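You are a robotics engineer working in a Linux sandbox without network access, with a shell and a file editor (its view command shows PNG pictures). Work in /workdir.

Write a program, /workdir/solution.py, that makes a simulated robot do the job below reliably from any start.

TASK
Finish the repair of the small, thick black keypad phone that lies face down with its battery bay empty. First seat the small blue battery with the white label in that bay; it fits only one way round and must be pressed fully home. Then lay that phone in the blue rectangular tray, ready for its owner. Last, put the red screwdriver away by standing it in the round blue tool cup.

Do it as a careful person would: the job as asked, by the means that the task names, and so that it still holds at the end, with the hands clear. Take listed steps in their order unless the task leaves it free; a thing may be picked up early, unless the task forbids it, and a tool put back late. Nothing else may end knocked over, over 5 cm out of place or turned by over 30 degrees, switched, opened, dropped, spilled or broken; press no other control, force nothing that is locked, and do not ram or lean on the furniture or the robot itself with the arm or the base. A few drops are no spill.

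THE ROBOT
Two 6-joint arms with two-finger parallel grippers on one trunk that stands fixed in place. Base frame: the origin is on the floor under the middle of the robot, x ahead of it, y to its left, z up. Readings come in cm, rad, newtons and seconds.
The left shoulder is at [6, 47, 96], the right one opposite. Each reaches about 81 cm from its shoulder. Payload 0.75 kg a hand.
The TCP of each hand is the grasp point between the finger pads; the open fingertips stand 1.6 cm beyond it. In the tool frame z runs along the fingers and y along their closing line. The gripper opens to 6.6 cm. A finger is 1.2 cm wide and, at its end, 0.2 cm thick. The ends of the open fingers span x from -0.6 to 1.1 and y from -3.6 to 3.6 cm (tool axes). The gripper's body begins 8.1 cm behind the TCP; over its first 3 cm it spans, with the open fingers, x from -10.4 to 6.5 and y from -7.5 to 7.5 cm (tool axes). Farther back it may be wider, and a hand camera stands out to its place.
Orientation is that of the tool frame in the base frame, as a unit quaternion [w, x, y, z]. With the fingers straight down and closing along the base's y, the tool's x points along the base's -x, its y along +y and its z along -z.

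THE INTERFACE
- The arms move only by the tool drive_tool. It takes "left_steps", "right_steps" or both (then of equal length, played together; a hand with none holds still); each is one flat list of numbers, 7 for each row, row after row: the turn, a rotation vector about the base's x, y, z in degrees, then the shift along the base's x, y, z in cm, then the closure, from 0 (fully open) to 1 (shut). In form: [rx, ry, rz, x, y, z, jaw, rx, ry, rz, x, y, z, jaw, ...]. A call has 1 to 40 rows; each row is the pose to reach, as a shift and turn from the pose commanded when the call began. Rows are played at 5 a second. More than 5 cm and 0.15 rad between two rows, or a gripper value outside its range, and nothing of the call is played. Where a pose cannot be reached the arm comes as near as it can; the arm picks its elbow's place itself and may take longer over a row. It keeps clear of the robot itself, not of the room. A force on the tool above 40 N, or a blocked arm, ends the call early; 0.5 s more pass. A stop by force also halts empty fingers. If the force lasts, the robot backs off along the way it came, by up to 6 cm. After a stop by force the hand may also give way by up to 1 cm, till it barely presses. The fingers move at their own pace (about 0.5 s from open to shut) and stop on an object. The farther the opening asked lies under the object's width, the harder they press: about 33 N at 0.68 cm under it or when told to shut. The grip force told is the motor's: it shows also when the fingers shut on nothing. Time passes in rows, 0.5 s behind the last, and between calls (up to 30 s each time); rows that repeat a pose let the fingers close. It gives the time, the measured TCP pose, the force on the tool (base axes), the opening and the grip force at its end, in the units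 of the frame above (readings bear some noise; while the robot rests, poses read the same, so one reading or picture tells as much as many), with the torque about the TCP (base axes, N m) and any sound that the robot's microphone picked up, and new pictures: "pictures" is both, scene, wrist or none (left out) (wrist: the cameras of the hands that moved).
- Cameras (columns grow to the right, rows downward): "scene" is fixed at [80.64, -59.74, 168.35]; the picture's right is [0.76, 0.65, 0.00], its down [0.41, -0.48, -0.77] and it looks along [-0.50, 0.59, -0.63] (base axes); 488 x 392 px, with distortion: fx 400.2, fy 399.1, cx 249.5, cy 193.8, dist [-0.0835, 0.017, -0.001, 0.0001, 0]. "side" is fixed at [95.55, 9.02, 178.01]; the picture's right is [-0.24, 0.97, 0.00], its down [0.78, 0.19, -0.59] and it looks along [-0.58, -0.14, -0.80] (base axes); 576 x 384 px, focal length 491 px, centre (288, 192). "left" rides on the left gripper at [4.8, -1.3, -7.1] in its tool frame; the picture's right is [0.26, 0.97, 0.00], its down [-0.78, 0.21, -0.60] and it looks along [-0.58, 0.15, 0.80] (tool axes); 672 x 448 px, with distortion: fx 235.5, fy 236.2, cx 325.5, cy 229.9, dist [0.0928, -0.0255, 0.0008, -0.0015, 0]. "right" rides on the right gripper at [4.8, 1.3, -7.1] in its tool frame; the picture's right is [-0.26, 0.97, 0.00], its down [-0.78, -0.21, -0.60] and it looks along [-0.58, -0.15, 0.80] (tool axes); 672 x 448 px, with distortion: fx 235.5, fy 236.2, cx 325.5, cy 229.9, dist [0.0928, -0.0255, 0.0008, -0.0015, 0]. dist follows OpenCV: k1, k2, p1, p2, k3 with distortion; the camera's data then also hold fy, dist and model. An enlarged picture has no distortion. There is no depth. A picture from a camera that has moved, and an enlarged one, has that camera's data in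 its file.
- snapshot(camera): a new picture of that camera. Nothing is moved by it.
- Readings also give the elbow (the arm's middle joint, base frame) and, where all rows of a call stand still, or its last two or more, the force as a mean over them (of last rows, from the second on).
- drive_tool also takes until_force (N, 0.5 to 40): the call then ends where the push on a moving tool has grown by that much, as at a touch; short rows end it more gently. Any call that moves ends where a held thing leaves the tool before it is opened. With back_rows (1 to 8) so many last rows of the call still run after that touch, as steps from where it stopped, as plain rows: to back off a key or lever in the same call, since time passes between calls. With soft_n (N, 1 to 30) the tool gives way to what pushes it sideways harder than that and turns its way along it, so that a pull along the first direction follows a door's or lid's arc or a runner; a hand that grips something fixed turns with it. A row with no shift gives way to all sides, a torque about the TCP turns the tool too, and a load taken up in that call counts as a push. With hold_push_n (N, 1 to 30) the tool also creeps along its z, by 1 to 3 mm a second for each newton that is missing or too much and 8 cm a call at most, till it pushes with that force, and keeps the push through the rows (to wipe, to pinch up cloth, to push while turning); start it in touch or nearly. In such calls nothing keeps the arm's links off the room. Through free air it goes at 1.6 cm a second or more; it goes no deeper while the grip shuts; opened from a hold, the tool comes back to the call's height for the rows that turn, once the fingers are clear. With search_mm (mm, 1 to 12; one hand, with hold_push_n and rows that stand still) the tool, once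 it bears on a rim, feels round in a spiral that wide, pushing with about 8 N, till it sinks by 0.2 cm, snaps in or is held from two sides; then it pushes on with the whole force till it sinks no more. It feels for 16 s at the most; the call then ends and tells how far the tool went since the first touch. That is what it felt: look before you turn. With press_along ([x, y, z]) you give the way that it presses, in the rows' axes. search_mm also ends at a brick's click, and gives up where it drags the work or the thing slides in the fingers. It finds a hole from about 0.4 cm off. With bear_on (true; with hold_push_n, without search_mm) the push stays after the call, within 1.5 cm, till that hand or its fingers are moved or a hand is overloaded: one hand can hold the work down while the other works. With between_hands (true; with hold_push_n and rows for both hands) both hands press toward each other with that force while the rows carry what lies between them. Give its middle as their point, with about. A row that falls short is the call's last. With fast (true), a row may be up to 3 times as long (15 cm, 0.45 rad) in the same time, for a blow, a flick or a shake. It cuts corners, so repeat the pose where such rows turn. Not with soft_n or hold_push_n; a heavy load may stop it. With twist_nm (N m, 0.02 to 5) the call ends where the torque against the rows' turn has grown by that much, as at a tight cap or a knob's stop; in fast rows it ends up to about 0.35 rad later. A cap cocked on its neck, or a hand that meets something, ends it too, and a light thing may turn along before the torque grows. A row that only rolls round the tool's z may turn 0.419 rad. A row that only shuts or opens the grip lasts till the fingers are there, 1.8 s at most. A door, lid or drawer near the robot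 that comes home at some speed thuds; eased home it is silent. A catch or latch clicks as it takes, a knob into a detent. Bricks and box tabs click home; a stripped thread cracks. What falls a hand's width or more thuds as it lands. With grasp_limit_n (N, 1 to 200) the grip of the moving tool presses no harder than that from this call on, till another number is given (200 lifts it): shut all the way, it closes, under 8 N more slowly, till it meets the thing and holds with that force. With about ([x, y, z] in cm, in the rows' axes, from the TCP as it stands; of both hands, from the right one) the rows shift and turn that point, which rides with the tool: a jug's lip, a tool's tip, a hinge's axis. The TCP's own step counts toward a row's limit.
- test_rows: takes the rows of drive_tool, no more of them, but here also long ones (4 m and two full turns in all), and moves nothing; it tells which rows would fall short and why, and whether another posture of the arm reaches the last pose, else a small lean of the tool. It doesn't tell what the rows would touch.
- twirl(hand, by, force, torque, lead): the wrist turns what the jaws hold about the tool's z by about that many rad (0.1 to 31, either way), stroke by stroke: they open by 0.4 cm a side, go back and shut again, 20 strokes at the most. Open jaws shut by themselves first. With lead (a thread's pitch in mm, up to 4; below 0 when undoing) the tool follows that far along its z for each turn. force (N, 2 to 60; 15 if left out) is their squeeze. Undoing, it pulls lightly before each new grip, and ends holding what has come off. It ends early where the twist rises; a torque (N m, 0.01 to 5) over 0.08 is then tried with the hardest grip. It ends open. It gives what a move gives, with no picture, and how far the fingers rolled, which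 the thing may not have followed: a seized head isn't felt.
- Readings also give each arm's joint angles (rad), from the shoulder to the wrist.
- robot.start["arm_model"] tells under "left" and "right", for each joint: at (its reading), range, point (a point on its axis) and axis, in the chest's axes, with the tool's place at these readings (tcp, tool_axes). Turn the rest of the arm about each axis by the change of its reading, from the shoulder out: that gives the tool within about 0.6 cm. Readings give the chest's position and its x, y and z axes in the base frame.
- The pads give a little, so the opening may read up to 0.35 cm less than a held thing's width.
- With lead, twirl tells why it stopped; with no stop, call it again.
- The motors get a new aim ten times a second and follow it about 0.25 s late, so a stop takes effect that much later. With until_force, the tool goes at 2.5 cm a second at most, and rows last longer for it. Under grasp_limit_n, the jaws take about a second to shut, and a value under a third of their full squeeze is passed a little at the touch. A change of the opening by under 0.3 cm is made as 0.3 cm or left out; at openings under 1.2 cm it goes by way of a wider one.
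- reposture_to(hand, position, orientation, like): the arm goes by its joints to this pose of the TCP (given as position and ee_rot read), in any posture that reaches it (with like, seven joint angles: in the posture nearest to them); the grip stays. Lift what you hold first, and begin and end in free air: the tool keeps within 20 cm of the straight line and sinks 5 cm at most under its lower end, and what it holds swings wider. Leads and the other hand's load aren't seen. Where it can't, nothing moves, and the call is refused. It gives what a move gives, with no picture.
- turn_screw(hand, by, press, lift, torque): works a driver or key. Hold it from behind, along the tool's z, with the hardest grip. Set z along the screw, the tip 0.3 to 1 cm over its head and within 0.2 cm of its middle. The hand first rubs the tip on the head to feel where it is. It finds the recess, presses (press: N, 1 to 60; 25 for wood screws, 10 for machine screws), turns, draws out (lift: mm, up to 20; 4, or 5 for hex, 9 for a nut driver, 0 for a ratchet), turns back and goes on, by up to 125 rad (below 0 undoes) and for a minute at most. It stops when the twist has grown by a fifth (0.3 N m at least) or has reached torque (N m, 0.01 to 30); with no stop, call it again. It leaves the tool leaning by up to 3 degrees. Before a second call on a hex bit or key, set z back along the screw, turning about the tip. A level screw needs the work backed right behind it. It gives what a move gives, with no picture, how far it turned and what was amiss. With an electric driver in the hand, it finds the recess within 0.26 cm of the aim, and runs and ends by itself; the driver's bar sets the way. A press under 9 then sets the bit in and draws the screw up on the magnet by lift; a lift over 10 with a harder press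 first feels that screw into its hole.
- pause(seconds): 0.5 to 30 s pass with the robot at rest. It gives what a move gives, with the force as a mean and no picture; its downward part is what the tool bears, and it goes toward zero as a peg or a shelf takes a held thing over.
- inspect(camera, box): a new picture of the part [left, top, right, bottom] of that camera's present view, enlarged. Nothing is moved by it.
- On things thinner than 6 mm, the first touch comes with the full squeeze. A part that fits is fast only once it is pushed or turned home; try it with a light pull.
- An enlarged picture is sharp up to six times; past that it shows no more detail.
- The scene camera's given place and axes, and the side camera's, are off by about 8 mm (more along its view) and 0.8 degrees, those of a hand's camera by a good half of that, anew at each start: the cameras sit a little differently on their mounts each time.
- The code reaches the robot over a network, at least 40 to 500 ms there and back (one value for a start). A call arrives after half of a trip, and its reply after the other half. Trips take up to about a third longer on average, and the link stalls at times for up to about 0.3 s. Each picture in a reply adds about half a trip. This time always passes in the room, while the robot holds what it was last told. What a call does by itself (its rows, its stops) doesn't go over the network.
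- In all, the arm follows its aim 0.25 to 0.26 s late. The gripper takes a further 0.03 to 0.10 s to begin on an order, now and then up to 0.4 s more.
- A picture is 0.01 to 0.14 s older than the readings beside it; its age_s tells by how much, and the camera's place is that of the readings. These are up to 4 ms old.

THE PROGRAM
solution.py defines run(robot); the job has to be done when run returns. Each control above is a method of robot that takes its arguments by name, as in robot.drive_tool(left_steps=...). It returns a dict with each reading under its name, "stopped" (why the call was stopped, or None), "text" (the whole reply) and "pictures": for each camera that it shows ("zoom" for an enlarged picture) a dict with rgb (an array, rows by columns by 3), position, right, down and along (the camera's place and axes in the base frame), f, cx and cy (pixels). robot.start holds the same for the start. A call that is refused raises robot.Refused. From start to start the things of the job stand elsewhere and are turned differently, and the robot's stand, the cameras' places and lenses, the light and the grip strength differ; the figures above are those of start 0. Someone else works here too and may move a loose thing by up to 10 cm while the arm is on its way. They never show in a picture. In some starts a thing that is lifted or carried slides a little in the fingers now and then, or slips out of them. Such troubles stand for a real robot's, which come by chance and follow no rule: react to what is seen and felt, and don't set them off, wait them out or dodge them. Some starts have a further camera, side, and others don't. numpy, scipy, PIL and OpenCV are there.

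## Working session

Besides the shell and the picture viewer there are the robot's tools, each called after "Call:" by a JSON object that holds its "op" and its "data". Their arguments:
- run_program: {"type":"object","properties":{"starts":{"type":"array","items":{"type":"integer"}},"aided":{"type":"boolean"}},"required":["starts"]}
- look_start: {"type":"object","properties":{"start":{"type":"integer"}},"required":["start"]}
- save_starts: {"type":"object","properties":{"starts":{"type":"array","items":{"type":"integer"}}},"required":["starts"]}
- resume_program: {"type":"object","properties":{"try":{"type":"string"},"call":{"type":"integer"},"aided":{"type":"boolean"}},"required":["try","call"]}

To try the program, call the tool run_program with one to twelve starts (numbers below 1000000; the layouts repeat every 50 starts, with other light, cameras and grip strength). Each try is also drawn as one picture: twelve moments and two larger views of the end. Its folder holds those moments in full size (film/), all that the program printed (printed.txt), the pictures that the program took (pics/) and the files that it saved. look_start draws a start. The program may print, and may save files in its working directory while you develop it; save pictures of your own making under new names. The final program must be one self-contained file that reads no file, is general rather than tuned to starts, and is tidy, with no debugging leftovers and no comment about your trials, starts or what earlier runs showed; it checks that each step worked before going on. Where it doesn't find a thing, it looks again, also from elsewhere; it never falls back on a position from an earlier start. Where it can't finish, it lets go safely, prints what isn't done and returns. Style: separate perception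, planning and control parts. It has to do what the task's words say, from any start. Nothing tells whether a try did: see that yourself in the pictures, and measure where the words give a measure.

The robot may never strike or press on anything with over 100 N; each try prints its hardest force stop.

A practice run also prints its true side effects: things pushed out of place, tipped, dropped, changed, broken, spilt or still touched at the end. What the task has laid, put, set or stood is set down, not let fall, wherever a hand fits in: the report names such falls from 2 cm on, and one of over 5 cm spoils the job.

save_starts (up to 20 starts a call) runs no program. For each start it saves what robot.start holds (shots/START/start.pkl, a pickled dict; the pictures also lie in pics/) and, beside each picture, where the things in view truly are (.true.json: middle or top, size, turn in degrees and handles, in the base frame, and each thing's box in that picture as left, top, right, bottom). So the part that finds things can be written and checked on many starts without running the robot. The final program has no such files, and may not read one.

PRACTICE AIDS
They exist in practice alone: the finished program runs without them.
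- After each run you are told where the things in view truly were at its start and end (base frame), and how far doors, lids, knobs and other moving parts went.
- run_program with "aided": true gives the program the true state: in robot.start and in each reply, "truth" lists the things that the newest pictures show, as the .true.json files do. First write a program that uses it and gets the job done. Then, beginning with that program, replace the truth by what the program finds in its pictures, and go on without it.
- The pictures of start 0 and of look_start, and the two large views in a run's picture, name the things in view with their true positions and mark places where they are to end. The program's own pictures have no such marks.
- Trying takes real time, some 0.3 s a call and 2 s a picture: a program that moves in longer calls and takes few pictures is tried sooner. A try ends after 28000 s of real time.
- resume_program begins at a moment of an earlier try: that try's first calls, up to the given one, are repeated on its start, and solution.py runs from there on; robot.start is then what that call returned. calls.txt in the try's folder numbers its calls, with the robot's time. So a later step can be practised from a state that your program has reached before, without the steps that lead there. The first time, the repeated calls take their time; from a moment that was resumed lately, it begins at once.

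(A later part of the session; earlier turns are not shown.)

```bash
cd /workdir; cat runs/014_start8/log.txt | head -150; wc src/*.py; ls runs/014_start8
```

```text
  1    8.7   travel left [ 25.    40.89 113.  ] err [-0.18  0.2   0.59] 1.1 q [-0.29 -0.31  1.59 -0.02  1.85 -0.29]
  1    8.7   settle [0. 0. 0.] 0.0 h 21.92
  2    8.7 fingers 0.90 [-0.4  -0.14 -0.14 -0.   -0.01 -0.02]
  4   18.6   travel right [ 25.   -40.89 113.  ] err [-0.08 -0.32  0.63] 0.9 q [ 0.29 -0.31  1.59  0.01  1.84  0.29]
  4   18.6   settle [0. 0. 0.] 0.0 h 21.97
  5   18.6 fingers 0.95 [-0.33 -0.35  0.65 -0.09  0.12  0.3 ]
  7   18.6 v001_Batter doubt 2.0 sup 1.00 seen 1.00 delta [ 0.64 -0.55 -0.71 -0.93  1.31 -1.13] TRUE err (0.7 -0.7 0.3) foot 90.0
  8   18.6 v002_Phone_FAIL doubt 2.0
  9   18.6 v003_Phone_FAIL doubt 2.0
 10   18.6 v004_Tray doubt 2.0 sup 0.87 seen 1.00 delta [ 0.07  0.06 -0.12  0.52 -0.11  0.28] TRUE err (-0.1 -0.6 -180.0) foot 90.0
 11   18.6 v005_Cup doubt 2.0 sup 0.62 seen 0.80 delta [ 0.1   0.13  0.07  0.68 -0.66  4.75] TRUE err (1.2 0.0 95.7) foot 90.0
 12   18.6 v006_Screwd doubt 2.0 sup 0.71 seen 1.00 delta [ 0.36 -0.13 -0.54  2.75  0.02  3.5 ] TRUE err (0.7 -0.3 3.0) foot 89.9
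 14   18.6 v007_Phone doubt 2.0 sup 0.97 seen 1.00 delta [ 0.15  0.56  0.64  0.6   0.04 -0.51] TRUE err (0.8 0.3 -0.4) foot 90.0
 14   18.6 PLAN battery right cost 0.4 y 0.0 tilt 0 roll 0 cam -1 goal tilt 0
 15   24.5   viewpoint battery [0.  0.  3.4]
 16   31.4   travel right [ 45.08 -18.65  95.1 ] err [-0.22 -0.2  -1.01] 1.3 q [0.63 0.67 1.1  0.   1.4  0.62]
 17   31.4 v008_Batter doubt 2.0 sup 1.00 seen 1.00 delta [-1.18 -0.67 -0.1   2.13  0.94  1.03] TRUE err (-0.0 0.5 1.4) foot 90.0
 17   31.4   lean right [-0.95  2.12 -1.03] dz 0.09
 18   31.4   watch []
 18   31.4 PLAN battery right cost 0.4 y 0.0 tilt 0 roll 0 cam -1 goal tilt 0
 19   33.2   viewpoint battery [0.  0.  0.9]
 20   35.1   travel right [ 44.28 -17.52  92.6 ] err [ 0.02  0.01 -0.37] 0.4 q [ 0.66  0.66  1.18 -0.01  1.26  0.64]
 21   35.1 v009_Batter doubt 0.4 sup 1.00 seen 1.00 delta [ 0.   -0.01  0.08  0.04  0.07  0.1 ] TRUE err (-0.2 0.5 0.4) foot 90.0
 21   35.1   lean right [-1.02  2.17 -1.14] dz 0.01
 23   37.9   settle [-0.08  0.08 -0.15] 0.3 h 0.85
 26   42.4   settle [-0.03 -0.01 -0.  ] 0.1 h 0.10
 27   42.4 v010_Batter doubt 0.3 sup 1.00 seen 1.00 delta [-0.01 -0.   -0.01 -0.01  0.    0.03] TRUE err (-0.2 0.5 0.4) foot 90.0
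 27   42.4   lean right [-1.02  2.16 -1.16] dz 0.02
 27   42.4   settle [-0.03 -0.02  0.01] 0.1 h 0.10
 28   43.9   GRIP 3.78
 30   45.7 v011_held sup 1.00 seen 0.88 delta [ 0.05  0.04  0.06 -0.02 -0.13 -0.07]
 30   45.7   viewpoint phone [-4.38 -8.75 15.03]
 31   50.1 STOPPED stopped in row 15 (right hand): the held thing left the tool; the commanded pose is now the measured one
 31   50.1 >>> setback: the battery slipped out of the fingers
 31   50.1 PLAN battery right cost 0.9 y 0.0 tilt 0 roll 0 cam +1 goal tilt 0
 32   51.6   viewpoint battery [0.   0.   5.05]
 33   57.3   travel right [ 34.53 -11.5   96.75] err [-0.05 -0.09 -0.2 ] 3.1 q [ 0.9   0.56  1.19 -0.02  1.4  -1.87]
 34   57.3 v012_Batter doubt 2.0 sup 1.00 seen 1.00 delta [ 0.2   1.41 -0.06  0.42 -0.13 -1.71] TRUE err (-0.3 0.7 0.2) foot 90.0
 34   57.3   lean right [-0.78  2.48  0.55] dz 0.09
 35   57.3   watch []
 35   57.3 PLAN battery right cost 0.8 y 0.0 tilt 0 roll 0 cam +1 goal tilt 0
 36   59.1   viewpoint battery [0.  0.  0.9]
 37   61.0   travel right [ 35.75 -12.13  92.6 ] err [-0.1 -0.1  0.1] 0.2 q [ 0.88  0.56  1.32 -0.03  1.22 -1.87]
 38   61.0 v013_Batter doubt 0.4 sup 1.00 seen 1.00 delta [ 0.05  0.01  0.05  0.01 -0.05  0.11] TRUE err (-0.4 0.8 2.0) foot 90.0
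 38   61.0   lean right [-0.73  2.47  0.45] dz 0.03
 39   62.3   settle [-0.08 -0.06  0.03] 0.2 h 1.02
 40   63.9   settle [-0.01 -0.04 -0.04] 0.2 h 0.06
 41   63.9 v014_Batter doubt 0.3 sup 1.00 seen 1.00 delta [ 0.03 -0.01  0.02 -0.01 -0.01  0.03] TRUE err (-0.4 0.7 1.9) foot 90.0
 41   63.9   lean right [-0.72  2.45  0.42] dz 0.01
 41   63.9   settle [ 0.   -0.02 -0.06] 0.2 h 0.04
 42   65.4   GRIP 3.79
 44   67.2 v015_held sup 1.00 seen 0.79 delta [ 0.09  0.04  0.04  0.14 -0.04 -0.03]
 44   67.2   viewpoint phone [-6.56 -8.75 10.66]
 45   71.3   travel right [ 26.98 -10.58 103.14] err [0.21 0.09 0.48] 0.8 q [ 1.07  0.39  1.21 -0.05  1.51 -1.48]
 46   71.3 v016_Phone doubt 2.0 sup 1.00 seen 0.85 delta [ 0.2  -1.82 -0.02 -0.84  0.75  2.02] TRUE err (-0.8 1.1 1.6) foot 90.0
 46   71.3   lean right [-1.77  2.18 -1.62] dz 0.15
 46   71.3 PLAN battery right cost 0.2 y -0.0 tilt -0 roll -0 cam +1 goal tilt 0
 46   71.3   viewpoint phone [ 0.   -1.39  1.5 ]
 47   75.9   travel right [32.27 -2.87 93.98] err [-0.12 -0.15 -0.29] 0.2 q [ 1.04  0.74  1.   -0.01  1.35 -1.54]
 48   75.9 v017_held sup 1.00 seen 0.79 delta [ 0.01 -0.    0.01 -0.07 -0.19 -0.01]
 48   75.9 v018_Phone doubt 0.4 sup 1.00 seen 0.58 delta [-0.1  -0.09  0.1  -0.11  0.41  0.05] TRUE err (-0.5 0.7 -0.3) foot 90.0
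 48   75.9   lean right [-2.17  2.32 -1.67] dz 0.06
 51   81.5   settle [ 0.03  0.03 -0.14] 0.1 h 1.97
 51   81.5   settle [0.03 0.03 0.06] 0.1 h 1.97
 52   81.5 v019_held sup 1.00 seen 0.80 delta [-0.01 -0.04 -0.05 -0.06 -0.04 -0.05]
 52   81.5 v020_Phone doubt 0.2 sup 0.97 seen 0.45 delta [ 0.03 -0.06  0.03  0.17 -0.07 -0.04] TRUE err (-0.6 0.7 -0.4) foot 90.0
 52   81.5   lean right [-2.02  2.42 -1.63] dz 0.03
 55   86.1   settle [ 0.01 -0.07  0.01] 0.3 h 1.49
 56   86.1 v021_held sup 1.00 seen 0.79 delta [-0.03  0.08  0.01 -0.04 -0.09  0.11]
 56   86.1 v022_Phone doubt 0.2 sup 0.95 seen 0.47 delta [-0.03  0.03 -0.02  0.05 -0.06  0.04] TRUE err (-0.5 0.7 -0.4) foot 90.0
 56   86.1   lean right [-1.94  2.44 -1.66] dz 0.05
 57   87.6 LET GO
 59   90.7   viewpoint phone [ 1.49 -1.49  2.  ]
 60   92.4   travel right [33.67 -2.89 95.07] err [0.14 0.1  0.03] 0.4 q [ 1.01  0.77  0.91 -0.01  1.41 -1.57]
 61   92.4 v023_Loaded doubt 1.0 sup 0.85 seen 1.00 delta [ 0.04  0.04 -0.02 -0.06  0.17  0.  ] TRUE err (-0.5 0.7 -0.4) foot 90.0
 61   92.4 v024_PhoneB doubt 0.3 sup 0.92 seen 1.00 delta [-0.    0.   -0.01  0.15  0.07 -0.06] TRUE err (-0.5 0.7 -0.5) foot 90.0
 61   92.4 v025_Batter doubt 1.0 sup 1.00 seen 1.00 delta [ 0.06  0.07  0.14  0.24 -1.06  0.02] TRUE err (-0.5 0.7 -0.4) foot 91.0
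 61   92.4   lean right [-2.1   2.64 -1.6 ] dz 0.08
 61   92.4 BAY [ 0.06  0.07  0.14  0.24 -1.06  0.02]
 64   97.7   settle [-0.08 -0.06 -0.15] 0.3 h 1.72
 65  101.3 HEARD  snap
 65  101.3 FORCE right [8.4, 15.0, 14.1]
 65  101.3 PRESS 8 True
 67  104.6   viewpoint phone [ 1.49 -1.49  2.  ]
 68  106.3   travel right [33.66 -2.95 95.07] err [ 0.18  0.07 -0.83] 0.6 q [ 1.02  0.78  0.91 -0.02  1.4  -1.57]
 69  106.3 v026_Loaded_FAIL doubt 1.0
 69  106.3 v027_PhoneB doubt 0.3 sup 0.93 seen 1.00 delta [-0.01  0.04  0.02 -0.09 -0.02  0.2 ] TRUE err (-0.5 0.7 -0.2) foot 90.0
 69  106.3 v028_Batter doubt 1.0 sup 0.97 seen 1.00 delta [-0.01 -0.12  0.02  0.33 -1.05 -0.02] TRUE err (-0.5 0.7 -0.2) foot 90.9
 69  106.3   lean right [-2.12  2.57 -1.81] dz 0.06
 69  106.3 BAY [-0.01 -0.12  0.02  0.33 -1.05 -0.02]
 69  106.3 PLAN phone with its battery left cost 2.0 y -0.2 tilt 12 roll 0 cam -1 goal tilt 12
 71  116.8   travel right [ 25.   -40.89 113.  ] err [0.11 0.   1.46] 2.2 q [ 0.32 -0.31  1.57 -0.02  1.84  0.29]
 72  117.8   viewpoint phone with its battery [-2.19  0.    4.4 ]
 74  128.2   travel left [31.53 -2.47 96.47] err [-0.1   0.17 -1.4 ] 1.5 q [-1.13  0.83  0.81  0.11  1.35 -0.57]
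 75  128.2 v029_Loaded doubt 2.0 sup 0.96 seen 1.00 delta [ 0.37  0.37 -0.24 -1.62 -2.93  3.79] TRUE err (-0.4 0.1 3.4) foot 90.0
 75  128.2   lean left [ 1.55 -2.97 -3.79] dz 0.13
 76  128.2   watch []
 76  128.2 PLAN phone with its battery left cost 2.1 y -0.2 tilt 12 roll 0 cam -1 goal tilt 12
 77  129.8   viewpoint phone with its battery [0.  0.  1.9]
 78  131.9   travel left [34.04 -3.02 93.97] err [-0.04  0.07 -0.04] 0.2 q [-1.08  0.89  0.74  0.06  1.33 -0.58]
 79  131.9 v030_Loaded doubt 0.4 sup 0.95 seen 1.00 delta [-0.   -0.02  0.08 -0.06 -0.39  0.01] TRUE err (-0.2 0.1 -0.4) foot 90.0
 79  131.9   lean left [ 1.85 -3.23 -3.8 ] dz 0.05
 80  133.1   settle [-0.04  0.03 -0.1 ] 0.6 h 2.06
 84  139.3   settle [ 0.03 -0.02  0.3 ] 0.2 h 0.59
 85  139.3 v031_Loaded doubt 0.3 sup 0.92 seen 0.99 delta [-0.05 -0.01  0.01 -0.12  0.13  0.19] TRUE err (-0.1 0.2 -0.2) foot 90.0
 85  139.3   lean left [ 1.67 -3.27 -3.98] dz 0.04
 88  143.9   settle [ 0.07 -0.08  0.01] 0.3 h 0.30
 89  145.2   GRIP 5.12
 91  147.0 v032_held sup 0.86 seen 0.93 delta [-0.02  0.04 -0.06  0.05  0.35 -0.02]
 91  147.0 PLAN phone with its battery left cost 1.9 y -0.2 tilt 12 roll -0 cam -1 goal tilt 12
 91  147.0   viewpoint tray [ -9.75 -19.5    5.3 ]
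 92  152.8   travel left [25.58  4.53 97.68] err [ 0.18 -0.02  0.45] 3.0 q [-1.19  0.72  0.9   0.13  1.69 -2.3 ]
 93  152.8 v033_Tray doubt 2.0 sup 0.98 seen 0.66 delta [-1.   -0.07 -0.21 -0.06  0.55 -1.06] TRUE err (0.0 0.1 179.0) foot 90.0
 93  152.8   lean left [ 1.9  -2.74 -2.93] dz 0.27
 93  152.8 PLAN phone with its battery left cost 1.8 y -0.2 tilt 12 roll -0 cam -1 goal tilt 12
 93  152.8   viewpoint tray [ 1.64 -1.64  4.3 ]
 94  161.1   travel left [37.44 22.18 96.68] err [-0.12 -0.17  0.54] 0.9 q [-0.74  0.4   1.42  0.14  1.38 -1.87]
 95  161.1 v034_held sup 0.91 seen 0.93 delta [ 0.1  -0.04 -0.3  -0.78 -0.23  0.25]
 95  161.1 v035_Tray doubt 0.4 sup 0.95 seen 0.28 delta [-0.36  0.45 -0.07  0.23  0.03  0.55] TRUE err (-0.3 -0.3 -179.4) foot 90.0
 95  161.1   lean left [ 2.11 -2.83 -3.49] dz 0.33
 97  165.3   settle [-0.11  0.04 -0.14] 0.2 h 4.09
 98  167.1   settle [ 0.01  0.08 -0.05] 0.1 h 2.18
102  173.2   settle [ 0.08 -0.02  0.18] 0.4 h 0.50
103  174.2 LET GO
105  178.3   viewpoint phone with its battery [0. 0. 1.]
106  179.8   travel left [35.67 23.34 98.13] err [ 0.    0.03 -0.14] 0.2 q [-0.75  0.34  1.48  0.15  1.4  -1.89]
107  179.8 v036_Loaded doubt 1.0 sup 0.87 seen 1.00 delta [ 0.1  -0.09 -0.03 -0.36 -0.74 -0.63] TRUE err (-0.4 -0.3 0.4) foot 90.4
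107  179.8   lean left [ 3.01 -1.96 -2.9 ] dz -0.16
108  179.8 v037_Tray doubt 1.0 sup 0.98 seen 0.61 delta [ 0.12 -0.07 -0.42 -0.18 -0.06  0.81] TRUE err (-0.4 -0.1 -179.2) foot 90.0
108  179.8   lean left [ 2.82 -1.95 -3.7 ] dz 0.26
108  179.8 PLAN screwdriver left cost 1.7 y -3.8 tilt -18 roll 0 cam +1 goal tilt 65
109  182.0   viewpoint screwdriver [2.14 0.   4.  ]
110  189.2   travel left [48.12  8.84 95.61] err [-0.06  0.02 -0.72] 2.6 q [-0.79  0.84  0.82  0.17  1.28  2.37]
111  189.2 v038_Screwd doubt 2.0 sup 0.71 seen 1.00 delta [ 0.59 -0.36 -0.29 -0.99 -0.21 -2.65] TRUE err (-0.1 0.1 0.4) foot 89.9
111  189.2   lean left [ 2.96 -2.89 -1.03] dz 0.51
113  189.2   watch []
113  189.2 PLAN screwdriver left cost 1.7 y -3.8 tilt -18 roll 0 cam +1 goal tilt 65
114  191.4   viewpoint screwdriver [0.  0.  1.5]
115  193.7   travel left [45.68  8.41 93.11] err [ 0.    0.02 -0.06] 0.3 q [-0.82  0.76  1.02  0.14  1.12  2.4 ]
116  193.7 v039_Screwd doubt 0.4 sup 0.68 seen 1.00 delta [-0.18  0.01  0.17 -0.16  0.01  0.32] TRUE err (0.1 0.3 3.4) foot 89.9
116  193.7   lean left [ 2.93 -3.06 -1.34] dz 0.33
118  196.7   settle [ 0.07 -0.05  0.03] 0.2 h 1.57
122  202.7   settle [-0.01  0.04  0.29] 0.3 h 0.32
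123  203.9   GRIP 0.69
125  205.7 v040_held sup 0.81 seen 0.43 delta [ -0.05  -0.99  -0.08 -10.48  -0.03  -0.23]
125  205.7 PLAN screwdriver left cost 1.8 y -2.8 tilt -28 roll 0 cam +1 goal tilt 55
125  205.7   viewpoint cup [-12.25  -3.06   2.  ]
126  213.7   travel left [ 49.27   4.98 102.23] err [ 0.03 -0.31 -0.3 ] 3.6 q [-0.82  0.56  1.26  0.33  0.46 -0.49]
127  213.7 v041_Cup doubt 2.0 sup 0.62 seen 1.00 delta [-0.02  0.37  0.23 -2.1  -0.92  0.12] TRUE err (0.5 0.9 90.1) foot 90.0
127  213.7   lean left [ 5.01 -2.11 -1.42] dz 0.16
   93   323  2446 src/p1_geometry.py
  529  3095 24066 src/p2_perception.py
  378  2426 19428 src/p3_planning.py
  296  1548 14354 src/p4_control.py
  321  1388 14643 src/p5_job.py
 1617  8780 74937 total
calls.txt
film
film.png
log.txt
pics
printed.txt
solution.py
v001_Batter.pkl
v002_Phone_FAIL.pkl
v003_Phone_FAIL.pkl
v004_Tray.pkl
v005_Cup.pkl
v006_Screwd.pkl
v007_Phone.pkl
v008_Batter.pkl
v009_Batter.pkl
v010_Batter.pkl
v011_held.pkl
v012_Batter.pkl
v013_Batter.pkl
v014_Batter.pkl
v015_held.pkl
v016_Phone.pkl
v017_held.pkl
v018_Phone.pkl
v019_held.pkl
v020_Phone.pkl
v021_held.pkl
v022_Phone.pkl
v023_Loaded.pkl
v024_PhoneB.pkl
v025_Batter.pkl
v026_Loaded_FAIL.pkl
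v027_PhoneB.pkl
v028_Batter.pkl
v029_Loaded.pkl
v030_Loaded.pkl
v031_Loaded.pkl
v032_held.pkl
v033_Tray.pkl
v034_held.pkl
v035_Tray.pkl
v036_Loaded.pkl
v037_Tray.pkl
v038_Screwd.pkl
v039_Screwd.pkl
v040_held.pkl
v041_Cup.pkl
v042_held.pkl
v043_Cup.pkl
v044_red.pkl
```

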